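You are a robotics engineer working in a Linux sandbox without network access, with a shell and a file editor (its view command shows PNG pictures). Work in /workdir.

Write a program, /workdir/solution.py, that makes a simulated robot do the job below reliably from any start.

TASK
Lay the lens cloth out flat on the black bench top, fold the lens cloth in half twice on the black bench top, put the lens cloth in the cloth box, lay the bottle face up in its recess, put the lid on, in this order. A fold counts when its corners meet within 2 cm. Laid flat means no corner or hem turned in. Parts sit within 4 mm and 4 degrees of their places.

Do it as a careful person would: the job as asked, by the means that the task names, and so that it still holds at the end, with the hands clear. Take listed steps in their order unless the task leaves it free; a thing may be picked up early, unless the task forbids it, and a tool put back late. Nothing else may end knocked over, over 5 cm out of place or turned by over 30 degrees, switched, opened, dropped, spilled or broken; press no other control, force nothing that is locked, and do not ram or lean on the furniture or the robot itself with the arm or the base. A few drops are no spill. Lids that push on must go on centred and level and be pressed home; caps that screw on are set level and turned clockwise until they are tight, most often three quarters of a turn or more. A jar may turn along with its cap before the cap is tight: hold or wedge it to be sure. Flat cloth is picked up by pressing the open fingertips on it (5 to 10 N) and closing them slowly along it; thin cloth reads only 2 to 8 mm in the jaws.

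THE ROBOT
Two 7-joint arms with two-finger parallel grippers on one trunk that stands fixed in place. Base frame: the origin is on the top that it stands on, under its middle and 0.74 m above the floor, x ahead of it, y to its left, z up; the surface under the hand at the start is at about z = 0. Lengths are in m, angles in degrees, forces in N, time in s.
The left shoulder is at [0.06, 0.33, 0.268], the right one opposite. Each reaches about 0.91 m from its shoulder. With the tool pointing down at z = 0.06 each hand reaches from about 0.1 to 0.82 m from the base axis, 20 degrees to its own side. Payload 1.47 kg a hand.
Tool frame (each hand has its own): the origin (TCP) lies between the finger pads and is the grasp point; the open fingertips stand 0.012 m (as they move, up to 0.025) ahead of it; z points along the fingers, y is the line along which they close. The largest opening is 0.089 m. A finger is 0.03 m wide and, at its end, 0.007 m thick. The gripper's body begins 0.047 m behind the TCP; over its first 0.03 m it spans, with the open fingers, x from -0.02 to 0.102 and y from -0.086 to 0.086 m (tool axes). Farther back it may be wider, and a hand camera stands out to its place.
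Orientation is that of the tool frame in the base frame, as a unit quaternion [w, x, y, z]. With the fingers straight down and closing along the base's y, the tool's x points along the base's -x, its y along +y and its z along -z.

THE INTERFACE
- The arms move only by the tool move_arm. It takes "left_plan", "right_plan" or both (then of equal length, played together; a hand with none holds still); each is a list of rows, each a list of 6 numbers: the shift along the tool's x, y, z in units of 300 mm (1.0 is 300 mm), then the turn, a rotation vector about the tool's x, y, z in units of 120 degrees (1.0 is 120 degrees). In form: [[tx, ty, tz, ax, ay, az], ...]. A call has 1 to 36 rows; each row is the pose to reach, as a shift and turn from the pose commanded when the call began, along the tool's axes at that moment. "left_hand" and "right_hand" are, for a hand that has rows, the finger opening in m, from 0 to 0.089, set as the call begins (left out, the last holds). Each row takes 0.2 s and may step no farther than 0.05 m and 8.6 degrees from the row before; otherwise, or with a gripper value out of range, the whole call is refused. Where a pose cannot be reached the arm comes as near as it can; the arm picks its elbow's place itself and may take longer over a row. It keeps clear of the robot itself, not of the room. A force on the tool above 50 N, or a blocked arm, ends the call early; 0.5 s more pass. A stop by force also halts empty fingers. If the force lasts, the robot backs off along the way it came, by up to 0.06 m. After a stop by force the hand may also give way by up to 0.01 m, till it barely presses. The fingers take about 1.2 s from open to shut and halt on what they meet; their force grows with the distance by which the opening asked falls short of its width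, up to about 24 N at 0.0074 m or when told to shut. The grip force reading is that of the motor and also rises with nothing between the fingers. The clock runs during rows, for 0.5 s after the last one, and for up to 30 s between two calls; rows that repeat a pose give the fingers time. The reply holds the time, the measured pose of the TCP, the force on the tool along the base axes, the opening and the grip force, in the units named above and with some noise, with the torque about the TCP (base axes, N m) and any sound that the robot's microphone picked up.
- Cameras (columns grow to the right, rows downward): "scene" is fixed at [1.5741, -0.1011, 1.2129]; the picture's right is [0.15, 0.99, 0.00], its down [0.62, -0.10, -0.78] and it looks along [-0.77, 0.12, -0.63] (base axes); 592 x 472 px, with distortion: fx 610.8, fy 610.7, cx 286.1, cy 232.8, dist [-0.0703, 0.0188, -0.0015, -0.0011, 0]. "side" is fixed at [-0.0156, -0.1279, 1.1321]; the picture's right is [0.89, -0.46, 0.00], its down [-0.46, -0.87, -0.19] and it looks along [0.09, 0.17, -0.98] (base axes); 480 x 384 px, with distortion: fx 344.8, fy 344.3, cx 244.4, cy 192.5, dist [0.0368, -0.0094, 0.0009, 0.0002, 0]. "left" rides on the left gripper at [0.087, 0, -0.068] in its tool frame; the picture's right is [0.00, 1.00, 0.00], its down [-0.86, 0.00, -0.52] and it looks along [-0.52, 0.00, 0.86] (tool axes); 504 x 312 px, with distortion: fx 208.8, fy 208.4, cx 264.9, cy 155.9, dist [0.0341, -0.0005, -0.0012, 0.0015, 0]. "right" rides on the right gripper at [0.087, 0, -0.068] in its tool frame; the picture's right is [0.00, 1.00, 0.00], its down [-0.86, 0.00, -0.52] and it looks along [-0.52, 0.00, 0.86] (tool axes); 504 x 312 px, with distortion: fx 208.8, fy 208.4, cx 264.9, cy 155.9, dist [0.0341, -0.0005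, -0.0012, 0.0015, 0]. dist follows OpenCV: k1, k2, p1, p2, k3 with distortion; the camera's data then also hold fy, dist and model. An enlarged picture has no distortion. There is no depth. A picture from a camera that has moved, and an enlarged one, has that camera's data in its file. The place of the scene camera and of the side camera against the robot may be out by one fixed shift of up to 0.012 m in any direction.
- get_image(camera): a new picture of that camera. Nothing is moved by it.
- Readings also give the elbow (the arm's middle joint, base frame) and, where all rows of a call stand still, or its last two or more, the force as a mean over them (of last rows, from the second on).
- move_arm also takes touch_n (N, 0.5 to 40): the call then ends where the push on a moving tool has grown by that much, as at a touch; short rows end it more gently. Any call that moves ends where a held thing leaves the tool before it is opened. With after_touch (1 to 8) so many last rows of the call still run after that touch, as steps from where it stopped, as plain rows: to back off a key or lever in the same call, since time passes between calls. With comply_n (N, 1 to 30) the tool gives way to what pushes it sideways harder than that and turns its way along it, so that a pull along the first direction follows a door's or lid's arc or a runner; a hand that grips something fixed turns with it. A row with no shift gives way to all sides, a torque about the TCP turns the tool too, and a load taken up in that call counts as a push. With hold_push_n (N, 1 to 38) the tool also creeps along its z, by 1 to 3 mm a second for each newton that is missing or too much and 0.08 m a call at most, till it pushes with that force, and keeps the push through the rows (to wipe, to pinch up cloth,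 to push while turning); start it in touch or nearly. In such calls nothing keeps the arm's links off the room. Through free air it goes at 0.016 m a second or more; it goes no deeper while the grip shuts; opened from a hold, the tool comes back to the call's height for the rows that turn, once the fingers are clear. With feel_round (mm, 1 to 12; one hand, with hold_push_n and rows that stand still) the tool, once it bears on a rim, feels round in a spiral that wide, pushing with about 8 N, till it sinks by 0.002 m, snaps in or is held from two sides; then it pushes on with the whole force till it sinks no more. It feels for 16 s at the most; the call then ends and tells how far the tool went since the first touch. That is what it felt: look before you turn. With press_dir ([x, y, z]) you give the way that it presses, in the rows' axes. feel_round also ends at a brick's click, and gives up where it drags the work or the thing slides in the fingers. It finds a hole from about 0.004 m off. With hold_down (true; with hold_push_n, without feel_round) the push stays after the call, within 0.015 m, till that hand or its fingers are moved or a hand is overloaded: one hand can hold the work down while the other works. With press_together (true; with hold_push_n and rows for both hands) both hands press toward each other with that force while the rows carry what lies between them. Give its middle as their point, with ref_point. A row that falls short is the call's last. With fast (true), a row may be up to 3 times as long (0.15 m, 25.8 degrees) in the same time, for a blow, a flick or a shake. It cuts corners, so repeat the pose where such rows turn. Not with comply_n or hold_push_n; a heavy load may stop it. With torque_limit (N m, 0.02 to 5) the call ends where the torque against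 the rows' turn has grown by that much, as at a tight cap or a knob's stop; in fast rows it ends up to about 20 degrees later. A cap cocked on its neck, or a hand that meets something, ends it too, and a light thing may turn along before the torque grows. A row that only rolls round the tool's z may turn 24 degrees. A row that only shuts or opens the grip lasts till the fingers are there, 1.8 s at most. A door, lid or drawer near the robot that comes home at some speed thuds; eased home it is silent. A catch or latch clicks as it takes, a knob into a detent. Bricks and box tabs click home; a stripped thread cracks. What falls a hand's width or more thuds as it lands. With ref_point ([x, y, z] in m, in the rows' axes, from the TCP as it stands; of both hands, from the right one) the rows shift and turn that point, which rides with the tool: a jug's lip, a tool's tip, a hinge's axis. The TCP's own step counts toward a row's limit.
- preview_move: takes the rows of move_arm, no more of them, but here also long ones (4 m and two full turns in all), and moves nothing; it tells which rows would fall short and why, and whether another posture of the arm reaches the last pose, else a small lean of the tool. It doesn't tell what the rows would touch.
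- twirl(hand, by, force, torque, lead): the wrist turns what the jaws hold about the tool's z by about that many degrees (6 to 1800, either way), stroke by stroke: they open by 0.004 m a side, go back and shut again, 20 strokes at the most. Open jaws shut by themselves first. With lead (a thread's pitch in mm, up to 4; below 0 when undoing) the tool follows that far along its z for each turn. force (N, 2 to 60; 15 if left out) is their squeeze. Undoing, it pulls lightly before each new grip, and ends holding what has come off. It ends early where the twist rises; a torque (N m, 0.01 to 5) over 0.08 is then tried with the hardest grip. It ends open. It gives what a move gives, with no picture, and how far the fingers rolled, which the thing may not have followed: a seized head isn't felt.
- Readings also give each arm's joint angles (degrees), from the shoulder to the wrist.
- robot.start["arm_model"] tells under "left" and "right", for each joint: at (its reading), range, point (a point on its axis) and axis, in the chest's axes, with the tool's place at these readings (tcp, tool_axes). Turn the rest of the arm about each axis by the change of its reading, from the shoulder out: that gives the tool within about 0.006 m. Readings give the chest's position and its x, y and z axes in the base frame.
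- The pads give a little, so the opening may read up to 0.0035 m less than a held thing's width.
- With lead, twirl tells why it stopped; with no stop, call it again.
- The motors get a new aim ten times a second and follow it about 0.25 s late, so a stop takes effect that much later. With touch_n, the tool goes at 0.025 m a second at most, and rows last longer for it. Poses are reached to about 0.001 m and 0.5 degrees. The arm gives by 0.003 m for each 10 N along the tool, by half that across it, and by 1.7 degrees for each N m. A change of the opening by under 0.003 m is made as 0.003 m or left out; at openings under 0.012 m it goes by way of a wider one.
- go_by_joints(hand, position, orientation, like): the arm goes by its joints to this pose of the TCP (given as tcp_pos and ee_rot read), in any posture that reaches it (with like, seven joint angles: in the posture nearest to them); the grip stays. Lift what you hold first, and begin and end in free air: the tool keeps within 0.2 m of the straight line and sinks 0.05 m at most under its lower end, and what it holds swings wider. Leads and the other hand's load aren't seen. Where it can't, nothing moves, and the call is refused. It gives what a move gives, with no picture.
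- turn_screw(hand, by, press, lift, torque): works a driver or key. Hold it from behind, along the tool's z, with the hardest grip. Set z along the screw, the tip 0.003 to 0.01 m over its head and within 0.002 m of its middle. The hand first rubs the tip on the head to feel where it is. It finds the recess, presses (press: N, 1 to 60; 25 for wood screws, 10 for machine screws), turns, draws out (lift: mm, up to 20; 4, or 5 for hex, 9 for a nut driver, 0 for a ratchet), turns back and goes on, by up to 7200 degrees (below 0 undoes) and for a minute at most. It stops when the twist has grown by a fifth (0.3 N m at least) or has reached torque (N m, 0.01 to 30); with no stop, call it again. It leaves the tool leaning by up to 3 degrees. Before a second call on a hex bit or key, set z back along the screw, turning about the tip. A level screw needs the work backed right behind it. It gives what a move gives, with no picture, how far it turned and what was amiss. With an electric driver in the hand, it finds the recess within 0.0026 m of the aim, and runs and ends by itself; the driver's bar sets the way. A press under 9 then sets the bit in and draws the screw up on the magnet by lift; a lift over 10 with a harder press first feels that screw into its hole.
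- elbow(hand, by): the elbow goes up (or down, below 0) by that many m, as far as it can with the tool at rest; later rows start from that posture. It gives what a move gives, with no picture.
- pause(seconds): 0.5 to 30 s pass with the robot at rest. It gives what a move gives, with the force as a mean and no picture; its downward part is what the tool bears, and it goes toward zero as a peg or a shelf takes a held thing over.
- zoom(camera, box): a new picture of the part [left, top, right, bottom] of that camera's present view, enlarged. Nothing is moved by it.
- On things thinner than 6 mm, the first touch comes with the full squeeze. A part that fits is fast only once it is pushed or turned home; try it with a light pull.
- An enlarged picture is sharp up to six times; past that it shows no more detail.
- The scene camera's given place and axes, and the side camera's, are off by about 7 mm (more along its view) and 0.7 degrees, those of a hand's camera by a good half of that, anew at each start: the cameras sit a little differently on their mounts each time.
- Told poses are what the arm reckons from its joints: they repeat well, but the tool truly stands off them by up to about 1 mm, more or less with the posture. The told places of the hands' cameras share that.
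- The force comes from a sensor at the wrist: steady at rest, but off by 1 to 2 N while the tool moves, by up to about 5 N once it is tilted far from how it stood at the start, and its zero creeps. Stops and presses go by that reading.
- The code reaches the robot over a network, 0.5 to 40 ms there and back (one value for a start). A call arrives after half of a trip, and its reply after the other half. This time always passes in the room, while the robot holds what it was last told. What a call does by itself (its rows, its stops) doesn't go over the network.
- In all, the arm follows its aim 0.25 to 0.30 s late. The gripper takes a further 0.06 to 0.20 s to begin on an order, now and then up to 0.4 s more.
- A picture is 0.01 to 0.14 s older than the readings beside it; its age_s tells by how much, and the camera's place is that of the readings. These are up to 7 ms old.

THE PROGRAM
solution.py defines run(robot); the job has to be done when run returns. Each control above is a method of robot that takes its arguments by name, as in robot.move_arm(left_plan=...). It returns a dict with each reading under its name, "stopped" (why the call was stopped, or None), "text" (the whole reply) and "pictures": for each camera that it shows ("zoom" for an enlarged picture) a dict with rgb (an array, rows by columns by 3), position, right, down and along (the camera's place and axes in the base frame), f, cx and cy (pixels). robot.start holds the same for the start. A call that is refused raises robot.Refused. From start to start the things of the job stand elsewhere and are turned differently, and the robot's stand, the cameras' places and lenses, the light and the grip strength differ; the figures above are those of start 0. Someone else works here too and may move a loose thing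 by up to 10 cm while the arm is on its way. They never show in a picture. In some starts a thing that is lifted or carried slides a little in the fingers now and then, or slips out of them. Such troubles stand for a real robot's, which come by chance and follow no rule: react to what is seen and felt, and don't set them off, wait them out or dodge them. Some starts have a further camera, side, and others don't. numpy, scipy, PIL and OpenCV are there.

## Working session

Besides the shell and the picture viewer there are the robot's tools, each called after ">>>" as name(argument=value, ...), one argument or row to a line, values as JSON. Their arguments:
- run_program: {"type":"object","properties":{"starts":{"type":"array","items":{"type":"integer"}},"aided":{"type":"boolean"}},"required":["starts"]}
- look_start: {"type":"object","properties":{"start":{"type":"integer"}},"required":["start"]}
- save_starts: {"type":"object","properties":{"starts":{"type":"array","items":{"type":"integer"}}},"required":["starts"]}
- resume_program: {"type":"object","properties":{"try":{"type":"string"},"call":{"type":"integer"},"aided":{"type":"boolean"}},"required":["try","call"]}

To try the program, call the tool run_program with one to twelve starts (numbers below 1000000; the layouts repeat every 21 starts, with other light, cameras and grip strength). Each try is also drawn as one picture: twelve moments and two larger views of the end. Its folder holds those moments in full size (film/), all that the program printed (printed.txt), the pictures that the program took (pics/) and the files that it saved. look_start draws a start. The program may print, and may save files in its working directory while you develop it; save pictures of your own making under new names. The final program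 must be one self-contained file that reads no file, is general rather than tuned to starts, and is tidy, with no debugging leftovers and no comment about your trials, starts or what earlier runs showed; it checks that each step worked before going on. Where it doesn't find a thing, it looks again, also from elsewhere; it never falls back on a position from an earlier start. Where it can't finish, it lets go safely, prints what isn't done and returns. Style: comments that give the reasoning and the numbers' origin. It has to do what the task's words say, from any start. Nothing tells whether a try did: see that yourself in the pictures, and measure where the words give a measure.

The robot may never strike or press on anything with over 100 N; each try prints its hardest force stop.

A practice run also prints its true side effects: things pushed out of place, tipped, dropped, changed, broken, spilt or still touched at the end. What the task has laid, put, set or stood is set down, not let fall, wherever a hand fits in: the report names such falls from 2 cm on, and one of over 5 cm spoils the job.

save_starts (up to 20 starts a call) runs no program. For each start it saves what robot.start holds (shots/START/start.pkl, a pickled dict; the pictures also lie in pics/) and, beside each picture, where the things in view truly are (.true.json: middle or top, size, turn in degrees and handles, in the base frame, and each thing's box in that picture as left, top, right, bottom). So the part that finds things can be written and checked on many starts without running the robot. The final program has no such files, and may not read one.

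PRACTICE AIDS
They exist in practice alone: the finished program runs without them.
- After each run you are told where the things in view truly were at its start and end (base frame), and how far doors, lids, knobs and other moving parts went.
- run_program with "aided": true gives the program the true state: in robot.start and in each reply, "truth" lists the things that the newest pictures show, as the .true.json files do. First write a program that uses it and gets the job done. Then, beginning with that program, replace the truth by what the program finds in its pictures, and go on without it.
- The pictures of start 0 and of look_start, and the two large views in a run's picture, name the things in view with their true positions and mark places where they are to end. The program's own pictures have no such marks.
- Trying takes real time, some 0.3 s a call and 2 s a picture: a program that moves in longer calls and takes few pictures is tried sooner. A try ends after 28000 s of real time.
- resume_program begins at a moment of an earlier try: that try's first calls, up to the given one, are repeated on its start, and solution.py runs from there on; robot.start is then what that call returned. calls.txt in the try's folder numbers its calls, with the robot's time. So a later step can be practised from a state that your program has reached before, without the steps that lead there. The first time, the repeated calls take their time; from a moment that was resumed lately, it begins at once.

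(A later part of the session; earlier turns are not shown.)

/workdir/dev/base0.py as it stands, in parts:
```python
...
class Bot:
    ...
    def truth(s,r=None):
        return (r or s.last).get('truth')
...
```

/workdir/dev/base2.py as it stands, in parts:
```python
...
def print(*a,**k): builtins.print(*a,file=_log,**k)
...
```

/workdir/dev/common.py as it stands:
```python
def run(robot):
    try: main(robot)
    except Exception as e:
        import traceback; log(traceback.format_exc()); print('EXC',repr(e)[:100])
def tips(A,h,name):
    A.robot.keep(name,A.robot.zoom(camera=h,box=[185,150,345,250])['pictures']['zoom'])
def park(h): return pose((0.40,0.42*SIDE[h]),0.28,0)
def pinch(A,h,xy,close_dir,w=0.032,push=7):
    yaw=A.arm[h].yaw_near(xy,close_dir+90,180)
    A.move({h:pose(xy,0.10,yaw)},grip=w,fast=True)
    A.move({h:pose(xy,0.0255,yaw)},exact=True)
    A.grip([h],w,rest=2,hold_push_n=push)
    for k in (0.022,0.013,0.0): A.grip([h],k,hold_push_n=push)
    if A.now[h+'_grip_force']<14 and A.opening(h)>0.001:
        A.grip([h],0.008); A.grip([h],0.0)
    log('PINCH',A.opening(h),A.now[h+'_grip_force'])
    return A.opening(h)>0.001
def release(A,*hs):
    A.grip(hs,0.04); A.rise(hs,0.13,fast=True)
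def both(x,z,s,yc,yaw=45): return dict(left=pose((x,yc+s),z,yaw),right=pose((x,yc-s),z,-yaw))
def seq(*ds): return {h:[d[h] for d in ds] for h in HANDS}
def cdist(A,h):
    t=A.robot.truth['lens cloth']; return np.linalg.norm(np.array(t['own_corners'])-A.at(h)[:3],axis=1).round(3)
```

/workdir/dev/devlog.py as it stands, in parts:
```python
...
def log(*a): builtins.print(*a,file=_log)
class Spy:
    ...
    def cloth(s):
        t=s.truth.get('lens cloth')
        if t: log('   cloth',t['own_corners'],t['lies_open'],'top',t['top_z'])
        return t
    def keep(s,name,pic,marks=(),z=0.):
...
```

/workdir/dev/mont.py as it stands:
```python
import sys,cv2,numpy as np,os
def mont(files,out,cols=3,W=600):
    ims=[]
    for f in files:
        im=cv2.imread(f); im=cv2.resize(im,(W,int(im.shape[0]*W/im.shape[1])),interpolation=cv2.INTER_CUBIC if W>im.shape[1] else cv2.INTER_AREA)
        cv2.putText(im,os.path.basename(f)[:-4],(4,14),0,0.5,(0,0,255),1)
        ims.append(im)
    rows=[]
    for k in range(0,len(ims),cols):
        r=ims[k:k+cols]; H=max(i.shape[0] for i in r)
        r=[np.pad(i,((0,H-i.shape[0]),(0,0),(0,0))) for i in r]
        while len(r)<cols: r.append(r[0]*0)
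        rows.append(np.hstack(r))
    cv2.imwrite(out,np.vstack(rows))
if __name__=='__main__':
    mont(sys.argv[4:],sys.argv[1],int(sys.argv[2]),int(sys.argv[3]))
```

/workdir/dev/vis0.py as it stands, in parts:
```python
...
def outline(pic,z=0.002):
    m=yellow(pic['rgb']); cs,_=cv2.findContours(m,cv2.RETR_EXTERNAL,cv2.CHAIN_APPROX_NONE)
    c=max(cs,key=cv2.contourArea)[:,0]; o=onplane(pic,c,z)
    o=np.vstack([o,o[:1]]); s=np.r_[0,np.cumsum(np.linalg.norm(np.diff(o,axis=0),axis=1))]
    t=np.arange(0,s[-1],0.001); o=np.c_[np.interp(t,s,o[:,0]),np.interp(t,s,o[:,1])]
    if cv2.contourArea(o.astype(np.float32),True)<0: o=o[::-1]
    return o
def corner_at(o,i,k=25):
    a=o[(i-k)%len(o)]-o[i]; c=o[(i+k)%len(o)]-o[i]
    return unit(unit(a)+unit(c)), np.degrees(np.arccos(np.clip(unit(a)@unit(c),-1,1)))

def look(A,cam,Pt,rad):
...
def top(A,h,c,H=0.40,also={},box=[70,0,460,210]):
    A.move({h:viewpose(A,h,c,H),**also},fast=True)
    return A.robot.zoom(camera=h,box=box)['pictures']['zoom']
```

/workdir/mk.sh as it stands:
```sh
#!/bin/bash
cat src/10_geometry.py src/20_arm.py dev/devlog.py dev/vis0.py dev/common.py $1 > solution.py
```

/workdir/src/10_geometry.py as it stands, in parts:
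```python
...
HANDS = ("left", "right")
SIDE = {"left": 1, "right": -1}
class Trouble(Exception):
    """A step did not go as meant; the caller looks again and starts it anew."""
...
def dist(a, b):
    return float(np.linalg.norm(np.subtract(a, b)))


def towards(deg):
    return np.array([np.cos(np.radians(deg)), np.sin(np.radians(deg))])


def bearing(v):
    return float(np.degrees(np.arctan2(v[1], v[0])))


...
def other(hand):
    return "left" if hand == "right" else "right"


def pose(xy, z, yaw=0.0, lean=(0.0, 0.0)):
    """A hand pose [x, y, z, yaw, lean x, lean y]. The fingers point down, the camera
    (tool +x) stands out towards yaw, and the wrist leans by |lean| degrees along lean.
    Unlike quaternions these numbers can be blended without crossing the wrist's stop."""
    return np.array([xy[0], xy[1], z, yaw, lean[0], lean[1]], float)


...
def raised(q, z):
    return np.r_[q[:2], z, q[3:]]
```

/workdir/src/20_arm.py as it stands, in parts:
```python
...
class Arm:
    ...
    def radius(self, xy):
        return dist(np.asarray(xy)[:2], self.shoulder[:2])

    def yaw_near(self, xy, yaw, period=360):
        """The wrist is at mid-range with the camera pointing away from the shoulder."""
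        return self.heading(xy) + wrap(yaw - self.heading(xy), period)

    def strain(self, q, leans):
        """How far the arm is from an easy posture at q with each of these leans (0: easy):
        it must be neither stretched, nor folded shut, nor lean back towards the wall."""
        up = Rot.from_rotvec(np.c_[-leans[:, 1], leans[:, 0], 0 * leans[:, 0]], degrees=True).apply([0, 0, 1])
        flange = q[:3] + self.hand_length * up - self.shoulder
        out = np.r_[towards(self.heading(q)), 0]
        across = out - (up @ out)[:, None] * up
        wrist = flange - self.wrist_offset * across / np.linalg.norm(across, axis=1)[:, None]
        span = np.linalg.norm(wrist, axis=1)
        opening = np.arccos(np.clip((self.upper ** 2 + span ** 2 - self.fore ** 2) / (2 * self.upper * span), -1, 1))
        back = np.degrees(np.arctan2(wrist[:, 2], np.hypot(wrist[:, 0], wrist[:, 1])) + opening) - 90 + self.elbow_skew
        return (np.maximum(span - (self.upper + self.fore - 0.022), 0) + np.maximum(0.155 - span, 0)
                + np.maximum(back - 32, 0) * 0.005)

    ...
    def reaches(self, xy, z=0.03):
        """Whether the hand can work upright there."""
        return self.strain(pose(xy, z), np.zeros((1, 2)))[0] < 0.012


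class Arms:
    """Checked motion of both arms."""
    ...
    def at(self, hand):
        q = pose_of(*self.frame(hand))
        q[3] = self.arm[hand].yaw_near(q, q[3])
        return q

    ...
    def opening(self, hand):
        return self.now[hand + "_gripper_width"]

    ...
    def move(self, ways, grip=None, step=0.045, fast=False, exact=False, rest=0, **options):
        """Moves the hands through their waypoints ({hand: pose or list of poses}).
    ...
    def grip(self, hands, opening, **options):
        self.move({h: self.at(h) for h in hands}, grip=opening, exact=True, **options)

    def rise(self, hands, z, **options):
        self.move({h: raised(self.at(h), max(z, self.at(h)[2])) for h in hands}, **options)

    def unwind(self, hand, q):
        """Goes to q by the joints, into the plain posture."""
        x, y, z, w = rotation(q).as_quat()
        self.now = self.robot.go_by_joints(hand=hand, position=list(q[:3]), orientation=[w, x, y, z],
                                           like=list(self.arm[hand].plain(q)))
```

View /workdir/tmp/m.png

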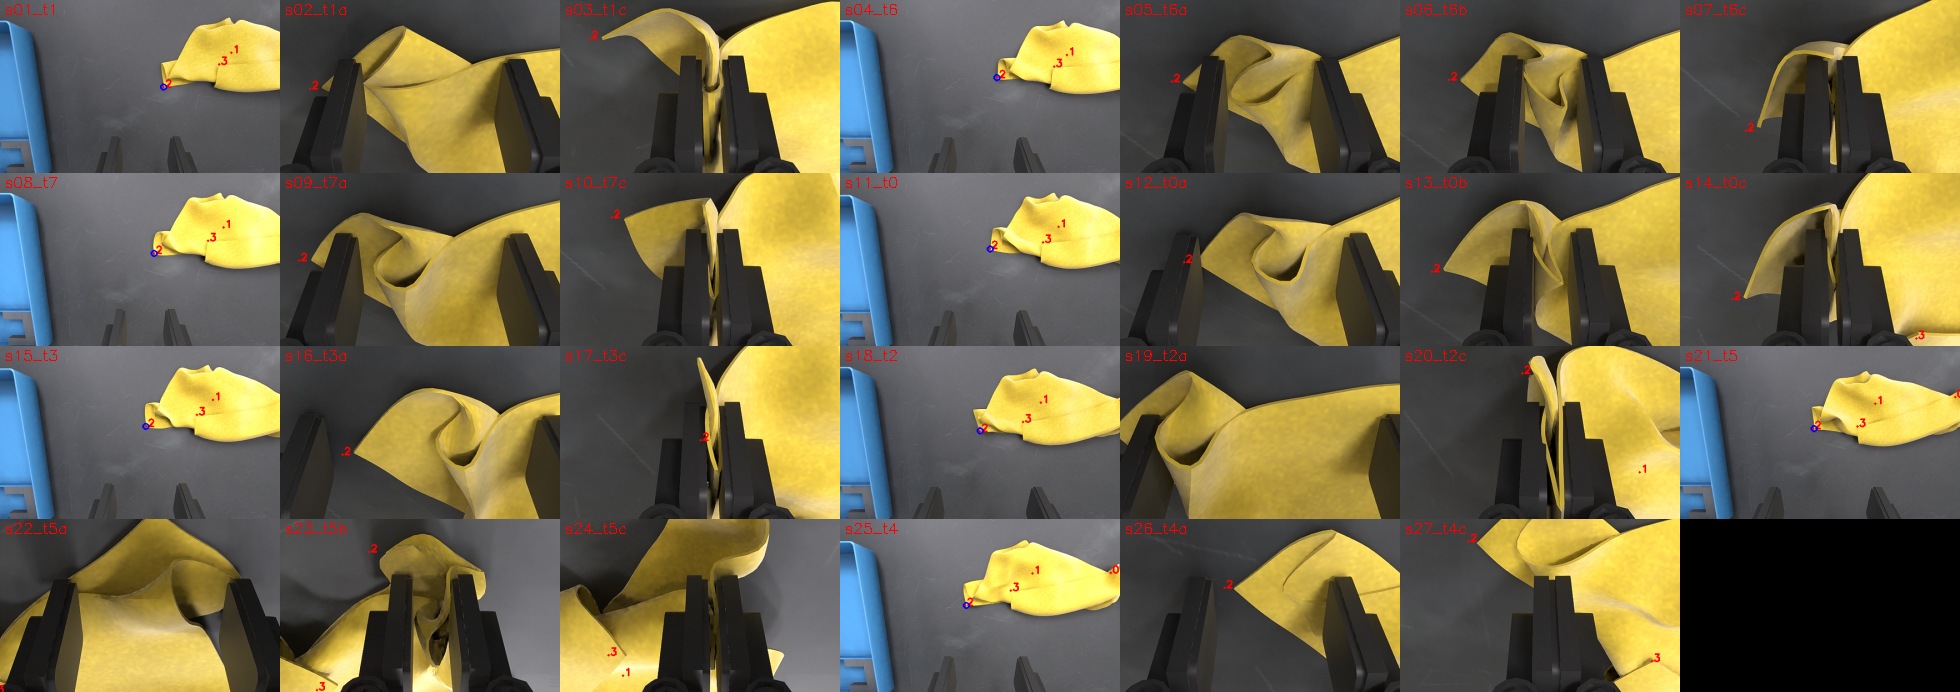

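```bash
cd /workdir && python3 - <<'EOF'
s=open('dev/common.py').read()
a=s.index("def pinch"); b=s.index("def release")
s=s[:a]+'''def calm(f,*a,**k):
    try: f(*a,**k)
    except Trouble as e:
        if 'held thing' not in str(e): raise
        log('spurious'); return False
    return True
def pinch(A,spots,w=0.05,push=8,name=None):
    q={h:pose(xy,0.0255-(w-0.04)*0.1,A.arm[h].yaw_near(xy,d+90,180)) for h,(xy,d) in spots.items()}; hs=list(q)
    A.move({h:raised(q[h],0.10) for h in q},grip=w,fast=True)
    A.move(q)
    calm(A.grip,hs,w,rest=2,hold_push_n=push)
    if name:
        for h in hs: tips(A,h,name)
    for k in (0.03,0.014,0.0):
        if not calm(A.grip,hs,k,hold_push_n=push): calm(A.grip,hs,k,hold_push_n=push)
    weak=[h for h in hs if A.now[h+'_grip_force']<12 and A.opening(h)>0.001]
    if weak:
        calm(A.grip,weak,0.009); calm(A.grip,weak,0.0)
    calm(A.rise,hs,0.05)
    log('PINCH',[(A.opening(h),A.now[h+'_grip_force']) for h in hs])
    return all(A.opening(h)>0.001 for h in hs)
def take(A,h,T,u,also=None):
    for bite,ang,w in ((0.028,90,0.05),(0.022,0,0.05),(0.025,0,0.07),(0.04,90,0.06)):
        if pinch(A,{h:(T+bite*u,bearing(u)+ang)},w,name='p'): return True
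        release(A,h)
    raise Trouble('no pinch')
'''+s[b:]
open('dev/common.py','w').write(s)
EOF
cat > dev/exp2.py <<'EOF'
def tighten(A,x,z,s,ys,yaw):
    out=[]
    for k in range(25):
        A.move(both(x,z,s,ys,yaw),rest=2)
        f=(A.now['right_mean force'][1]-A.now['left_mean force'][1])/2
        out.append((round(2*s,3),round(f,1)))
        if k and f-out[0][1]>0.8: break
        s+=0.005
    log('TIGHT',out); return s
def main(robot):
    r=Spy(robot); A=Arms(r)
    t=r.cloth(); m=np.array(t['centre'][:2]); yb=r.truth['cloth box']['centre'][1]-0.35
    A.unwind('right',pose((0.40,-0.25),0.3,15))
    A.unwind('left',park('left'))
    yc=min(0.05,yb+0.05); h='right'
    pic=top(A,'right',m,0.32); o=outline(pic); c=o.mean(0)
    sc=[np.linalg.norm(o[i]-c)-0.001*corner_at(o,i,15)[1]-(0 if A.arm['right'].reaches(o[i]) and A.arm['left'].radius(o[i])>0.23 and o[i,0]>0.15 else 1) for i in range(len(o))]
    i=int(np.argmax(sc)); u,a=corner_at(o,i); T=o[i]
    take(A,h,T,u)
    for it in range(4):
        g=other(h); sg=SIDE[h]
        hang=pose((0.37,yc-sg*0.13),0.46,0)
        A.move({h:[raised(A.at(h),0.12),hang]})
        A.move({h:[raised(hang,0.38),hang]*2},fast=True,rest=1); r.truth and r.keep('hang',look(A,'scene',(0.36,hang[1],0.27),0.28)); d0=cdist(A,h)
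        A.move({h:[pose((0.37,yc+sg*0.06),0.32,0),pose((0.37,yc+sg*0.20),0.19,0),pose((0.37,yc+sg*0.29),0.11,0)]})
        pic=top(A,g,(0.36,yc),0.38); o=outline(pic); P=A.at(h)[:2]
        d=np.linalg.norm(o-P,axis=1); i=int(np.argmax(d)); T=o[i]; u,a=corner_at(o,i)
        print(d0,'len %.3f angle %.0f'%(d[i],a)); r.keep('kite',pic,[T])
        take(A,g,T,u)
        if d0.max()>0.395: break
        A.grip([h],0.04); A.rise([h],0.16,fast=True); A.move({h:park(h)},fast=True); h=g
    else: return
    ys=min(0,yb+0.02)
    A.move(seq({k:raised(A.at(k),0.14) for k in HANDS},both(0.45,0.30,0.15,ys,30)))
    s=tighten(A,0.45,0.30,0.15,ys,30)-0.008
    r.keep('span',look(A,'scene',(0.46,ys,0.2),0.28)); print('diag',round(2*s,3),cdist(A,'left'),cdist(A,'right'))
    A.move(seq(both(0.46,0.25,s,ys,30),both(0.30,0.11,s,ys,30),both(0.26,0.06,s,ys,30)))
    h,g='right','left'
    P=A.at(h)[:2]; A.grip([g],0.04); A.rise([g],0.13,fast=True)
    pic=top(A,g,(0.36,ys+0.03),0.38); o=outline(pic)
    i=int(np.argmax(o[:,0])); T=o[i]; u,a=corner_at(o,i)
    print('tri len %.3f angle %.0f'%(dist(T,P),a)); r.keep('tri',pic,[T])
    take(A,g,T,u)
    y0=min(yb+0.07,0.03)
    A.move(seq({k:raised(A.at(k),0.14) for k in HANDS},both(0.46,0.36,0.10,y0,50)))
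    s=tighten(A,0.46,0.36,0.10,y0,50)-0.006
    r.keep('span2',look(A,'scene',(0.46,y0,0.2),0.28)); print('side',round(2*s,3),cdist(A,'left'),cdist(A,'right'))
    A.move(seq(both(0.50,0.32,s,y0,50),both(0.26,0.08,s,y0,50),both(0.215,0.032,s,y0,50)))
    A.grip(HANDS,0.05); A.rise(HANDS,0.13,fast=True)
    pic=top(A,'right',(0.35,y0),0.42,dict(left=park('left'))); r.keep('flat',pic)
    print(r.cloth()['lies_open'])
EOF
./mk.sh dev/exp2.py
```

```text
(no output)
```

>>> run_program(
  starts=[19,2,5,14,1,0],
  aided=true,
)

```text
start 19: the program ran to its end; ended at 126 s after 86 calls; force stops 0; side effects: lens cloth is still touched; picture: runs/015_start19/film.png
truly, at the start (base frame, m): lens cloth middle [0.311, 0.031, 0.017], its own corners [[0.355, -0.031, 0.001], [0.276, 0.034, 0.003], [0.219, 0.134, 0.001], [0.371, 0.099, 0.001]], 22% lying open; black bench top top [0.165, 0.03, 0.0], turned 90.0 degrees; cloth box top [0.343, 0.38, 0.004], turned 90.0 degrees; cleaner bottle middle [0.076, -0.133, 0.014], turned -148.0 degrees; box lid middle [0.282, -0.42, 0.019], turned 90.0 degrees; cloth box middle [0.305, 0.38, 0.025], turned 90.0 degrees
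truly, at the end (base frame, m): lens cloth middle [0.403, 0.187, 0.022], its own corners [[0.304, 0.146, 0.009], [0.353, 0.325, 0.007], [0.359, 0.095, 0.006], [0.453, 0.123, 0.004]], 29% lying open; black bench top top [0.165, 0.03, 0.0], turned 90.0 degrees; cloth box top [0.343, 0.38, 0.004], turned 90.0 degrees; cleaner bottle middle [0.076, -0.133, 0.014], turned -148.0 degrees; box lid middle [0.282, -0.42, 0.019], turned 90.0 degrees; cloth box middle [0.305, 0.38, 0.025], turned 90.0 degrees
[0.34  0.269 0.031 0.146] len 0.275 angle 93
[0.038 0.137 0.343 0.275] len 0.253 angle 130
[0.28  0.286 0.137 0.119] len 0.222 angle 102
[0.271 0.048 0.281 0.365] len 0.287 angle 105

start 2: the program ran to its end; ended at 36 s after 26 calls; force stops 0; side effects: lens cloth is still touched; picture: runs/015_start2/film.png
truly, at the start (base frame, m): lens cloth middle [0.244, 0.02, 0.02], its own corners [[0.269, -0.047, 0.001], [0.246, 0.034, 0.001], [0.214, 0.162, 0.001], [0.307, 0.046, 0.001]], 20% lying open; black bench top top [0.165, 0.03, 0.0], turned 90.0 degrees; cloth box top [0.343, 0.38, 0.004], turned 90.0 degrees; cleaner bottle middle [0.023, -0.206, 0.014], turned -93.0 degrees; box lid middle [0.331, -0.409, 0.019], turned 87.0 degrees; cloth box middle [0.305, 0.38, 0.025], turned 90.0 degrees
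truly, at the end (base frame, m): lens cloth middle [0.411, -0.212, 0.062], its own corners [[0.402, -0.269, 0.075], [0.417, -0.251, 0.007], [0.431, -0.14, 0.003], [0.45, -0.243, 0.003]], 13% lying open; black bench top top [0.165, 0.03, 0.0], turned 90.0 degrees; cloth box top [0.343, 0.38, 0.004], turned 90.0 degrees; cleaner bottle middle [0.023, -0.206, 0.014], turned -93.0 degrees; box lid middle [0.331, -0.409, 0.019], turned 87.0 degrees
[0.056 0.1   0.218 0.12 ] len 0.153 angle 87
EXC Trouble('the arms would meet')

start 5: the program ran to its end; ended at 82 s after 53 calls; force stops 0; side effects: lens cloth is still touched; picture: runs/015_start5/film.png
truly, at the start (base frame, m): lens cloth middle [0.212, 0.088, 0.022], its own corners [[0.271, 0.034, 0.001], [0.192, 0.08, 0.001], [0.086, 0.146, 0.001], [0.159, 0.085, 0.005]], 20% lying open; black bench top top [0.165, 0.03, 0.0], turned 90.0 degrees; cloth box top [0.343, 0.38, 0.004], turned 90.0 degrees; cleaner bottle middle [0.127, -0.17, 0.014], turned -157.0 degrees; box lid middle [0.344, -0.381, 0.019], turned -168.0 degrees; cloth box middle [0.305, 0.38, 0.025], turned 90.0 degrees
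truly, at the end (base frame, m): lens cloth middle [0.39, 0.212, 0.032], its own corners [[0.331, 0.009, 0.008], [0.358, 0.208, 0.001], [0.34, 0.343, 0.084], [0.42, 0.264, 0.001]], 34% lying open; black bench top top [0.165, 0.03, 0.0], turned 90.0 degrees; cloth box top [0.343, 0.38, 0.004], turned 90.0 degrees; cleaner bottle middle [0.127, -0.17, 0.014], turned -157.0 degrees; box lid middle [0.344, -0.381, 0.019], turned -168.0 degrees; cloth box middle [0.305, 0.38, 0.025], turned 90.0 degrees
[0.105 0.326 0.37  0.202] len 0.296 angle 68
EXC Trouble('the right arm would meet the wall')

start 14: the program ran to its end; ended at 34 s after 22 calls; force stops 0; side effects: lens cloth is still touched; picture: runs/015_start14/film.png
truly, at the start (base frame, m): lens cloth middle [0.254, 0.035, 0.023], its own corners [[0.308, -0.017, 0.001], [0.246, 0.016, 0.001], [0.186, 0.137, 0.002], [0.216, 0.011, 0.029]], 19% lying open; black bench top top [0.165, 0.03, 0.0], turned 90.0 degrees; cloth box top [0.343, 0.38, 0.004], turned 90.0 degrees; cleaner bottle middle [0.072, -0.174, 0.014], turned -77.0 degrees; box lid middle [0.343, -0.341, 0.019], turned -178.0 degrees; cloth box middle [0.305, 0.38, 0.025], turned 90.0 degrees
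truly, at the end (base frame, m): lens cloth middle [0.419, -0.214, 0.047], its own corners [[0.411, -0.235, 0.068], [0.381, -0.182, 0.001], [0.394, -0.1, 0.002], [0.446, -0.172, 0.018]], 18% lying open; black bench top top [0.165, 0.03, 0.0], turned 90.0 degrees; cloth box top [0.343, 0.38, 0.004], turned 90.0 degrees; cleaner bottle middle [0.072, -0.174, 0.014], turned -77.0 degrees; box lid middle [0.343, -0.341, 0.019], turned -178.0 degrees
[0.058 0.149 0.243 0.147] len 0.156 angle 108
EXC Trouble('the arms would meet')

start 1: the program ran to its end; ended at 37 s after 26 calls; force stops 0; side effects: lens cloth is still touched; picture: runs/015_start1/film.png
truly, at the start (base frame, m): lens cloth middle [0.234, -0.017, 0.021], its own corners [[0.276, -0.08, 0.001], [0.208, -0.026, 0.001], [0.163, 0.104, 0.001], [0.221, -0.018, 0.063]], 18% lying open; black bench top top [0.165, 0.03, 0.0], turned 90.0 degrees; cloth box top [0.343, 0.38, 0.004], turned 90.0 degrees; cleaner bottle middle [0.036, -0.148, 0.014], turned -133.0 degrees; box lid middle [0.333, -0.354, 0.019], turned -161.0 degrees; cloth box middle [0.305, 0.38, 0.025], turned 90.0 degrees
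truly, at the end (base frame, m): lens cloth middle [0.42, -0.229, 0.052], its own corners [[0.39, -0.236, 0.059], [0.461, -0.19, 0.042], [0.414, -0.103, 0.001], [0.374, -0.205, 0.012]], 18% lying open; black bench top top [0.165, 0.03, 0.0], turned 90.0 degrees; cloth box top [0.343, 0.38, 0.004], turned 90.0 degrees; cleaner bottle middle [0.036, -0.148, 0.014], turned -133.0 degrees; box lid middle [0.333, -0.354, 0.019], turned -161.0 degrees
[0.056 0.125 0.22  0.176] len 0.164 angle 116
EXC Trouble('the arms would meet')

start 0: the program ran to its end; ended at 38 s after 27 calls; force stops 0; side effects: lens cloth is still touched; picture: runs/015_start0/film.png
truly, at the start (base frame, m): lens cloth middle [0.198, 0.12, 0.018], its own corners [[0.213, 0.042, 0.001], [0.172, 0.126, 0.001], [0.149, 0.259, 0.001], [0.158, 0.145, 0.028]], 19% lying open; black bench top top [0.165, 0.13, 0.0], turned 90.0 degrees; cloth box top [0.343, 0.48, 0.004], turned 90.0 degrees; cleaner bottle middle [0.095, -0.173, 0.014], turned 38.0 degrees; box lid middle [0.348, -0.169, 0.019], turned 165.0 degrees; cloth box middle [0.305, 0.48, 0.025], turned 90.0 degrees
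truly, at the end (base frame, m): lens cloth middle [0.411, -0.237, 0.061], its own corners [[0.401, -0.242, 0.044], [0.449, -0.177, 0.013], [0.376, -0.144, 0.012], [0.495, -0.25, 0.028]], 13% lying open; black bench top top [0.165, 0.13, 0.0], turned 90.0 degrees; cloth box top [0.343, 0.48, 0.004], turned 90.0 degrees; cleaner bottle middle [0.095, -0.173, 0.014], turned 38.0 degrees; box lid middle [0.348, -0.169, 0.019], turned 165.0 degrees
[0.071 0.135 0.205 0.134] len 0.091 angle 160
EXC Trouble('the arms would meet')
```

```bash
cd /workdir && python3 dev/mont.py tmp/m.png 6 330 $(ls runs/015_start19/s*.png runs/015_start5/s*.png)
```

```text
(no output)
```

View /workdir/tmp/m.png

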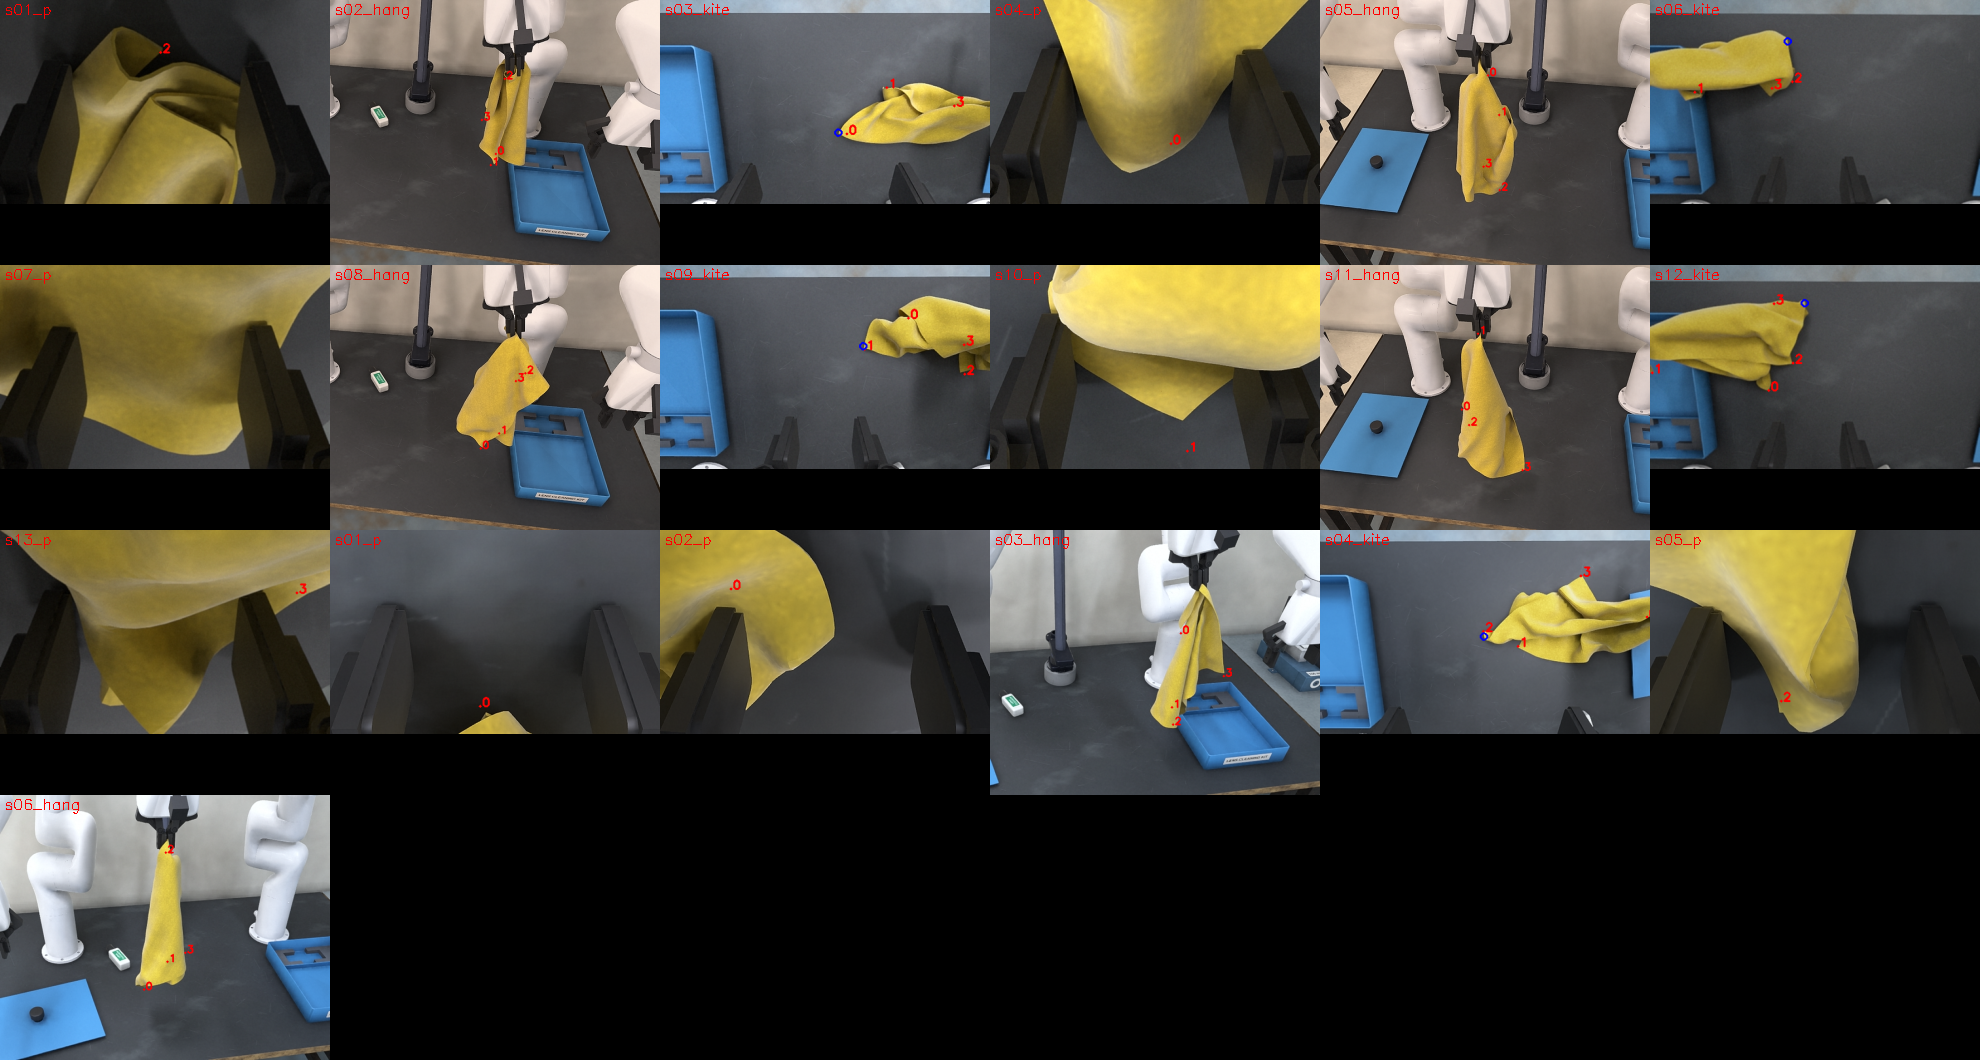

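```bash
cd /workdir && grep -B8 "keep s06_hang" runs/015_start5/log.txt | cut -c1-170; cat > dev/exp3.py <<'EOF'
def main(robot):
    r=Spy(robot); A=Arms(r); h='left'
    q=A.at(h)
    def see(n):
        r.keep(n,look(A,'scene',(q[0],q[1],0.22),0.24)); print(n,cdist(A,h))
    see('t0')
    A.now=r.pause(seconds=2); see('t2')
    A.now=r.pause(seconds=8); see('t10')
    q=pose((0.40,0.0),0.55,0)
    A.move({h:q})
    A.move({h:[raised(q,0.46),q]*3},fast=True,rest=3); see('vert')
    A.move({h:[q+[0,0.045,0,0,0,0],q-[0,0.045,0,0,0,0]]*3+[q]},fast=True,rest=8); see('hor')
EOF
./mk.sh dev/exp3.py
```

```text
[#47 70s real 144] move_arm {'right_plan': 3, 'fast': True}
     right [ 0.4   -0.421  0.279 -0.229 -0.001 -0.458] F [-0.3, -0.3, 0.0] w 0.0396 0.0 j [-23, -24, 6, 132, 3, 72, -17]
[#48 73s real 153] move_arm {'left_plan': 14}
     left [ 0.369 -0.08   0.46  -0.344 -0.001 -0.229] F [0.3, 0.1, -1.2] w 0.0032 21.8 j [36, 17, 23, 57, -7, 107, 56]
[#49 75s real 158] move_arm {'left_plan': 5, 'fast': True}
     left [ 0.37  -0.08   0.46   0.    -0.344  0.344] F [-0.2, 0.0, -0.5] w 0.0032 21.3 j [36, 16, 23, 57, -7, 106, 56]
[#50 75s real 159] zoom {'camera': 'scene', 'box': [146, 49, 459, 361]}
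   cloth [[0.349, -0.125, 0.088], [0.382, -0.076, 0.195], [0.342, -0.078, 0.433], [0.386, -0.038, 0.219]] 0.1 top 0.467
   keep s06_hang
```

>>> resume_program(
  try="015_start5",
  call=49,
  aided=true,
)

```text
start 5: the program ran to its end; ended at 94 s after 11 calls; force stops 0; side effects: lens cloth is still touched; picture: runs/016_start5/film.png
truly, at the start (base frame, m): lens cloth middle [0.212, 0.088, 0.022], its own corners [[0.271, 0.034, 0.001], [0.192, 0.08, 0.001], [0.086, 0.146, 0.001], [0.159, 0.085, 0.005]], 20% lying open; black bench top top [0.165, 0.03, 0.0], turned 90.0 degrees; cloth box top [0.343, 0.38, 0.004], turned 90.0 degrees; cleaner bottle middle [0.127, -0.17, 0.014], turned -157.0 degrees; box lid middle [0.344, -0.381, 0.019], turned -168.0 degrees; cloth box middle [0.305, 0.38, 0.025], turned 90.0 degrees
truly, at the end (base frame, m): lens cloth middle [0.436, -0.011, 0.376], its own corners [[0.377, -0.043, 0.18], [0.415, -0.003, 0.287], [0.375, -0.002, 0.519], [0.417, 0.027, 0.31]], 10% lying open; black bench top top [0.165, 0.03, 0.0], turned 90.0 degrees; cloth box top [0.343, 0.38, 0.004], turned 90.0 degrees; cleaner bottle middle [0.127, -0.17, 0.014], turned -157.0 degrees; box lid middle [0.344, -0.381, 0.019], turned -168.0 degrees
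t0 [0.375 0.265 0.039 0.245]
t2 [0.376 0.265 0.04  0.246]
t10 [0.376 0.265 0.039 0.246]
vert [0.374 0.263 0.039 0.24 ]
hor [0.373 0.263 0.039 0.242]
```

```bash
cd /workdir && python3 dev/mont.py tmp/m.png 5 390 $(ls runs/016_start5/s*.png)
```

```text
(no output)
```

View /workdir/tmp/m.png

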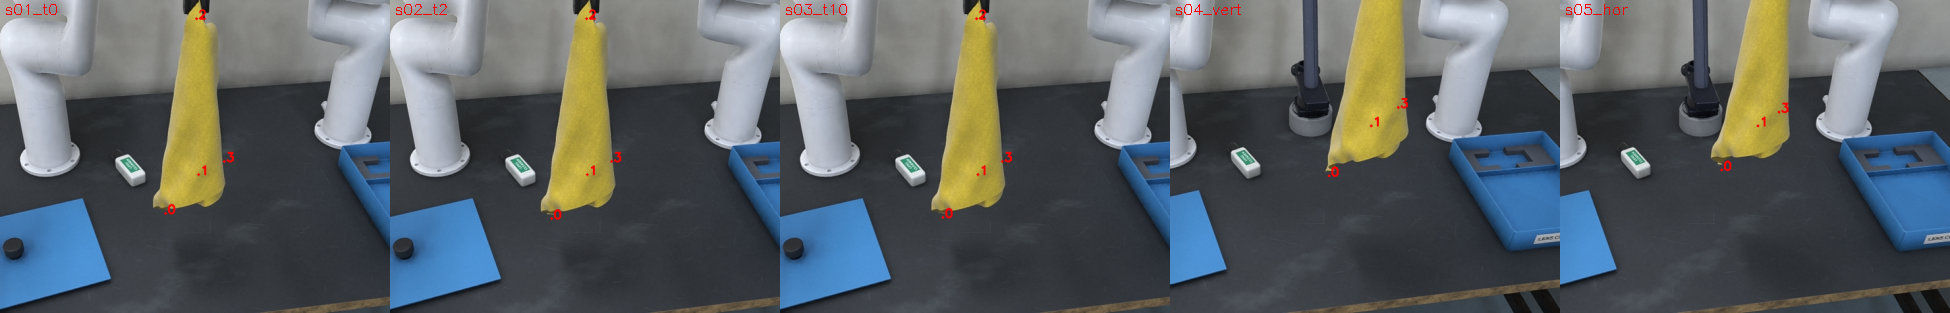

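```bash
cd /workdir && tail -32 runs/015_start5/log.txt | cut -c1-170 | head -16
```

```text
     right [ 0.371 -0.24   0.11   0.229 -0.115  0.229] F [-0.1, 0.0, 0.0] w 0.0396 0.1 j [-13, -19, 30, 155, 14, 42, 5]
[#46 68s real 142] move_arm {'right_plan': 1, 'fast': True}
     right [ 0.371 -0.24   0.161  0.229 -0.229  0.114] F [-0.1, -0.2, -0.3] w 0.0396 0.2 j [-12, -26, 27, 151, 14, 53, 3]
[#47 70s real 144] move_arm {'right_plan': 3, 'fast': True}
     right [ 0.4   -0.421  0.279 -0.229 -0.001 -0.458] F [-0.3, -0.3, 0.0] w 0.0396 0.0 j [-23, -24, 6, 132, 3, 72, -17]
[#48 73s real 153] move_arm {'left_plan': 14}
     left [ 0.369 -0.08   0.46  -0.344 -0.001 -0.229] F [0.3, 0.1, -1.2] w 0.0032 21.8 j [36, 17, 23, 57, -7, 107, 56]
[#49 75s real 158] move_arm {'left_plan': 5, 'fast': True}
     left [ 0.37  -0.08   0.46   0.    -0.344  0.344] F [-0.2, 0.0, -0.5] w 0.0032 21.3 j [36, 16, 23, 57, -7, 106, 56]
[#50 75s real 159] zoom {'camera': 'scene', 'box': [146, 49, 459, 361]}
   cloth [[0.349, -0.125, 0.088], [0.382, -0.076, 0.195], [0.342, -0.078, 0.433], [0.386, -0.038, 0.219]] 0.1 top 0.467
   keep s06_hang
[#51 80s real 168] move_arm {'left_plan': 14}
     left [ 0.368  0.341  0.111  0.229  0.115 -0.114] F [0.0, 0.2, -0.3] w 0.0032 21.9 j [9, -21, -12, 158, -6, 42, 3]
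[#52 81s real 171] move_arm {'right_plan': 2, 'fast': True}
     right [ 0.359 -0.233  0.282  0.229 -0.463  2.291] F [0.1, -0.4, 0.0] w 0.0396 0.1 j [-13, -36, 25, 136, 12, 76, 4]
```

```bash
cd /workdir && sed -i 's/np.maximum(back - 32, 0)/np.maximum(back - 28, 0)/' src/20_arm.py && python3 - <<'EOF'
s=open('dev/common.py').read()
a=s.index("def take"); b=s.index("def release")
s=s[:a]+'''def closeup(A,h,T,u):
    # camera straight above the tip
    yaw=A.arm[h].yaw_near(T,bearing(u)+90,180)
    q=pose(T-0.075*towards(yaw),0.13,yaw,-8*towards(yaw))
    A.move({h:q},fast=True,grip=0.05)
    pic=look(A,h,(T[0],T[1],0),0.09); o=outline(pic)
    near=np.flatnonzero(np.linalg.norm(o-T,axis=1)<0.04)
    if not len(near): return None
    i=near[np.argmax(-(o[near]-T)@u)]
    A.robot.keep('close',pic,[T,o[i]])
    return o[i],corner_at(o,i,20)[0]
def take(A,h,T,u):
    for bite,w in ((0.016,0.04),(0.022,0.05),(0.025,0.07),(0.035,0.06)):
        T,u=closeup(A,h,T,u) or (T,u)
        if pinch(A,{h:(T+bite*u,bearing(u))},w): return True
        release(A,h)
    raise Trouble('no pinch')
'''+s[b:]
open('dev/common.py','w').write(s)
s=open('dev/exp2.py').read()
a=s.index("        hang=pose"); b=s.index("        pic=top(A,g,(0.36,yc)")
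s=s[:a]+'''        hang=pose((0.37,yc-sg*0.17),0.46,0)
        A.move({h:[raised(A.at(h),0.12),hang]}); r.keep('hang',look(A,'scene',(0.36,hang[1],0.27),0.28)); d0=cdist(A,h)
        A.move({h:[pose((0.37,yc+sg*0.05),0.32,0),pose((0.37,yc+sg*0.21),0.17,0),pose((0.37,yc+sg*0.31),0.095,0)]})
'''+s[b:]
open('dev/exp2.py','w').write(s)
EOF
./mk.sh dev/exp2.py
```

```text
(no output)
```

>>> run_program(
  starts=[19,2,5,14,1,0],
  aided=true,
)

```text
start 19: the program ran to its end; ended at 119 s after 73 calls; force stops 0; side effects: none; picture: runs/017_start19/film.png
truly, at the start (base frame, m): lens cloth middle [0.311, 0.031, 0.017], its own corners [[0.355, -0.031, 0.001], [0.276, 0.034, 0.003], [0.219, 0.134, 0.001], [0.371, 0.099, 0.001]], 22% lying open; black bench top top [0.165, 0.03, 0.0], turned 90.0 degrees; cloth box top [0.343, 0.38, 0.004], turned 90.0 degrees; cleaner bottle middle [0.076, -0.133, 0.014], turned -148.0 degrees; box lid middle [0.282, -0.42, 0.019], turned 90.0 degrees; cloth box middle [0.305, 0.38, 0.025], turned 90.0 degrees
truly, at the end (base frame, m): lens cloth middle [0.301, 0.031, 0.011], its own corners [[0.405, 0.151, 0.005], [0.224, 0.145, 0.024], [0.232, -0.057, 0.034], [0.311, -0.076, 0.001]], 40% lying open; black bench top top [0.165, 0.03, 0.0], turned 90.0 degrees; cloth box top [0.343, 0.38, 0.004], turned 90.0 degrees; cleaner bottle middle [0.076, -0.133, 0.014], turned -148.0 degrees; box lid middle [0.282, -0.42, 0.019], turned 90.0 degrees; cloth box middle [0.305, 0.38, 0.025], turned 90.0 degrees
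[0.424 0.3   0.04  0.297] len 0.363 angle 86
diag 0.374 [0.026 0.278 0.379 0.307] [0.393 0.293 0.031 0.25 ]
tri len 0.251 angle 98
side 0.228 [0.297 0.016 0.23  0.326] [0.383 0.238 0.031 0.228]
0.4

start 2: the program ran to its end; ended at 37 s after 21 calls; force stops 0; side effects: lens cloth is still touched; picture: runs/017_start2/film.png
truly, at the start (base frame, m): lens cloth middle [0.244, 0.02, 0.02], its own corners [[0.269, -0.047, 0.001], [0.246, 0.034, 0.001], [0.214, 0.162, 0.001], [0.307, 0.046, 0.001]], 20% lying open; black bench top top [0.165, 0.03, 0.0], turned 90.0 degrees; cloth box top [0.343, 0.38, 0.004], turned 90.0 degrees; cleaner bottle middle [0.023, -0.206, 0.014], turned -93.0 degrees; box lid middle [0.331, -0.409, 0.019], turned 87.0 degrees; cloth box middle [0.305, 0.38, 0.025], turned 90.0 degrees
truly, at the end (base frame, m): lens cloth middle [0.37, -0.125, 0.02], its own corners [[0.421, -0.252, 0.001], [0.405, -0.029, 0.009], [0.324, 0.004, 0.005], [0.388, -0.065, 0.012]], 29% lying open; black bench top top [0.165, 0.03, 0.0], turned 90.0 degrees; cloth box top [0.343, 0.38, 0.004], turned 90.0 degrees; cleaner bottle middle [0.023, -0.206, 0.014], turned -93.0 degrees; box lid middle [0.331, -0.409, 0.019], turned 87.0 degrees; cloth box middle [0.305, 0.38, 0.025], turned 90.0 degrees
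EXC Trouble('the left arm would meet the wall')

start 5: the program ran to its end; ended at 30 s after 18 calls; force stops 0; side effects: lens cloth is still touched; picture: runs/017_start5/film.png
truly, at the start (base frame, m): lens cloth middle [0.212, 0.088, 0.022], its own corners [[0.271, 0.034, 0.001], [0.192, 0.08, 0.001], [0.086, 0.146, 0.001], [0.159, 0.085, 0.005]], 20% lying open; black bench top top [0.165, 0.03, 0.0], turned 90.0 degrees; cloth box top [0.343, 0.38, 0.004], turned 90.0 degrees; cleaner bottle middle [0.127, -0.17, 0.014], turned -157.0 degrees; box lid middle [0.344, -0.381, 0.019], turned -168.0 degrees; cloth box middle [0.305, 0.38, 0.025], turned 90.0 degrees
truly, at the end (base frame, m): lens cloth middle [0.348, -0.2, 0.028], its own corners [[0.353, -0.299, 0.012], [0.322, -0.184, 0.001], [0.347, -0.042, 0.001], [0.39, -0.101, 0.017]], 24% lying open; black bench top top [0.165, 0.03, 0.0], turned 90.0 degrees; cloth box top [0.343, 0.38, 0.004], turned 90.0 degrees; cleaner bottle middle [0.127, -0.17, 0.014], turned -157.0 degrees; box lid middle [0.344, -0.381, 0.019], turned -168.0 degrees; cloth box middle [0.305, 0.38, 0.025], turned 90.0 degrees
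EXC Trouble('the left arm would meet the wall')

start 14: the program ran to its end; ended at 32 s after 18 calls; force stops 0; side effects: lens cloth is still touched; picture: runs/017_start14/film.png
truly, at the start (base frame, m): lens cloth middle [0.254, 0.035, 0.023], its own corners [[0.308, -0.017, 0.001], [0.246, 0.016, 0.001], [0.186, 0.137, 0.002], [0.216, 0.011, 0.029]], 19% lying open; black bench top top [0.165, 0.03, 0.0], turned 90.0 degrees; cloth box top [0.343, 0.38, 0.004], turned 90.0 degrees; cleaner bottle middle [0.072, -0.174, 0.014], turned -77.0 degrees; box lid middle [0.343, -0.341, 0.019], turned -178.0 degrees; cloth box middle [0.305, 0.38, 0.025], turned 90.0 degrees
truly, at the end (base frame, m): lens cloth middle [0.376, -0.123, 0.023], its own corners [[0.367, -0.25, 0.021], [0.318, -0.087, 0.023], [0.384, 0.034, 0.001], [0.399, -0.024, 0.036]], 28% lying open; black bench top top [0.165, 0.03, 0.0], turned 90.0 degrees; cloth box top [0.343, 0.38, 0.004], turned 90.0 degrees; cleaner bottle middle [0.072, -0.174, 0.014], turned -77.0 degrees; box lid middle [0.343, -0.341, 0.019], turned -178.0 degrees; cloth box middle [0.305, 0.38, 0.025], turned 90.0 degrees
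EXC Trouble('the left arm would meet the wall')

start 1: the program ran to its end; ended at 177 s after 113 calls; force stops 0; side effects: none; picture: runs/017_start1/film.png
truly, at the start (base frame, m): lens cloth middle [0.234, -0.017, 0.021], its own corners [[0.276, -0.08, 0.001], [0.208, -0.026, 0.001], [0.163, 0.104, 0.001], [0.221, -0.018, 0.063]], 18% lying open; black bench top top [0.165, 0.03, 0.0], turned 90.0 degrees; cloth box top [0.343, 0.38, 0.004], turned 90.0 degrees; cleaner bottle middle [0.036, -0.148, 0.014], turned -133.0 degrees; box lid middle [0.333, -0.354, 0.019], turned -161.0 degrees; cloth box middle [0.305, 0.38, 0.025], turned 90.0 degrees
truly, at the end (base frame, m): lens cloth middle [0.324, 0.039, 0.009], its own corners [[0.253, -0.092, 0.01], [0.225, 0.161, 0.005], [0.447, 0.179, 0.001], [0.434, 0.047, 0.001]], 52% lying open; black bench top top [0.165, 0.03, 0.0], turned 90.0 degrees; cloth box top [0.343, 0.38, 0.004], turned 90.0 degrees; cleaner bottle middle [0.036, -0.148, 0.014], turned -133.0 degrees; box lid middle [0.333, -0.354, 0.019], turned -161.0 degrees; cloth box middle [0.305, 0.38, 0.025], turned 90.0 degrees
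[0.115 0.292 0.363 0.233] len 0.293 angle 121
[0.368 0.165 0.028 0.29 ] len 0.327 angle 59
[0.015 0.305 0.426 0.311] len 0.383 angle 78
diag 0.384 [0.406 0.29  0.009 0.301] [0.015 0.299 0.403 0.27 ]
tri len 0.270 angle 101
side 0.228 [0.248 0.02  0.296 0.283] [0.016 0.239 0.385 0.29 ]
0.52

start 0: the program ran to its end; ended at 35 s after 18 calls; force stops 0; side effects: lens cloth is still touched; picture: runs/017_start0/film.png
truly, at the start (base frame, m): lens cloth middle [0.198, 0.12, 0.018], its own corners [[0.213, 0.042, 0.001], [0.172, 0.126, 0.001], [0.149, 0.259, 0.001], [0.158, 0.145, 0.028]], 19% lying open; black bench top top [0.165, 0.13, 0.0], turned 90.0 degrees; cloth box top [0.343, 0.48, 0.004], turned 90.0 degrees; cleaner bottle middle [0.095, -0.173, 0.014], turned 38.0 degrees; box lid middle [0.348, -0.169, 0.019], turned 165.0 degrees; cloth box middle [0.305, 0.48, 0.025], turned 90.0 degrees
truly, at the end (base frame, m): lens cloth middle [0.342, -0.15, 0.03], its own corners [[0.38, -0.188, 0.05], [0.395, -0.034, 0.012], [0.293, 0.024, 0.001], [0.326, -0.145, 0.024]], 36% lying open; black bench top top [0.165, 0.13, 0.0], turned 90.0 degrees; cloth box top [0.343, 0.48, 0.004], turned 90.0 degrees; cleaner bottle middle [0.095, -0.173, 0.014], turned 38.0 degrees; box lid middle [0.348, -0.169, 0.019], turned 165.0 degrees; cloth box middle [0.305, 0.48, 0.025], turned 90.0 degrees
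EXC Trouble('the left arm would meet the wall')
```

```bash
cd /workdir && python3 dev/mont.py tmp/m.png 5 390 $(ls runs/017_start19/s*.png runs/017_start1/s*.png | grep -v hang); grep -h TIGHT runs/017*/log.txt | sed 's/np.float64//g'; grep -B8 Traceback runs/017_start14/log.txt | cut -c1-170
```

```text
TIGHT [(0.3, 0.1), (0.31, 0.2), (0.32, 0.1), (0.33, 0.0), (0.34, 0.3), (0.35, 0.2), (0.36, 0.3), (0.37, 0.4), (0.38, 0.4), (0.39, 0.7), (0.4, 1.1)]
TIGHT [(0.2, 0.0), (0.21, 0.3), (0.22, 0.4), (0.23, 0.7), (0.24, 3.2)]
TIGHT [(0.3, -0.0), (0.31, 0.0), (0.32, -0.0), (0.33, 0.1), (0.34, 0.0), (0.35, 0.2), (0.36, 0.4), (0.37, 0.5), (0.38, 0.8), (0.39, 1.4)]
TIGHT [(0.2, 0.0), (0.21, -0.1), (0.22, 0.1), (0.23, 0.7), (0.24, 2.3)]
   keep s02_hang
[#16 29s real 57] move_arm {'right_plan': 14}
     right [ 0.373 -0.26   0.095  0.344 -0.229 -0.115] F [0.4, 0.0, -0.3] w 0.0091 19.4 j [7, -15, 5, 157, 2, 37, 10]
[#17 31s real 62] move_arm {'left_plan': 3, 'fast': True}
     left [ 0.334  0.143  0.288  0.344 -3.191 -6.66 ] F [-0.4, 0.0, 0.0] w 0.0889 0.2 j [1, -32, 30, 132, 8, 76, 25]
[#18 32s real 64] elbow {'by': 0.1}
     left [ 0.334  0.143  0.288  0.23  -3.198 -6.542] F [-0.4, 0.2, 0.1] w 0.0889 0.0 j [6, -31, 26, 133, 6, 76, 27]
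   !! ['left hand out of reach, approached as far as the arm can: row 1']
Traceback (most recent call last):
```

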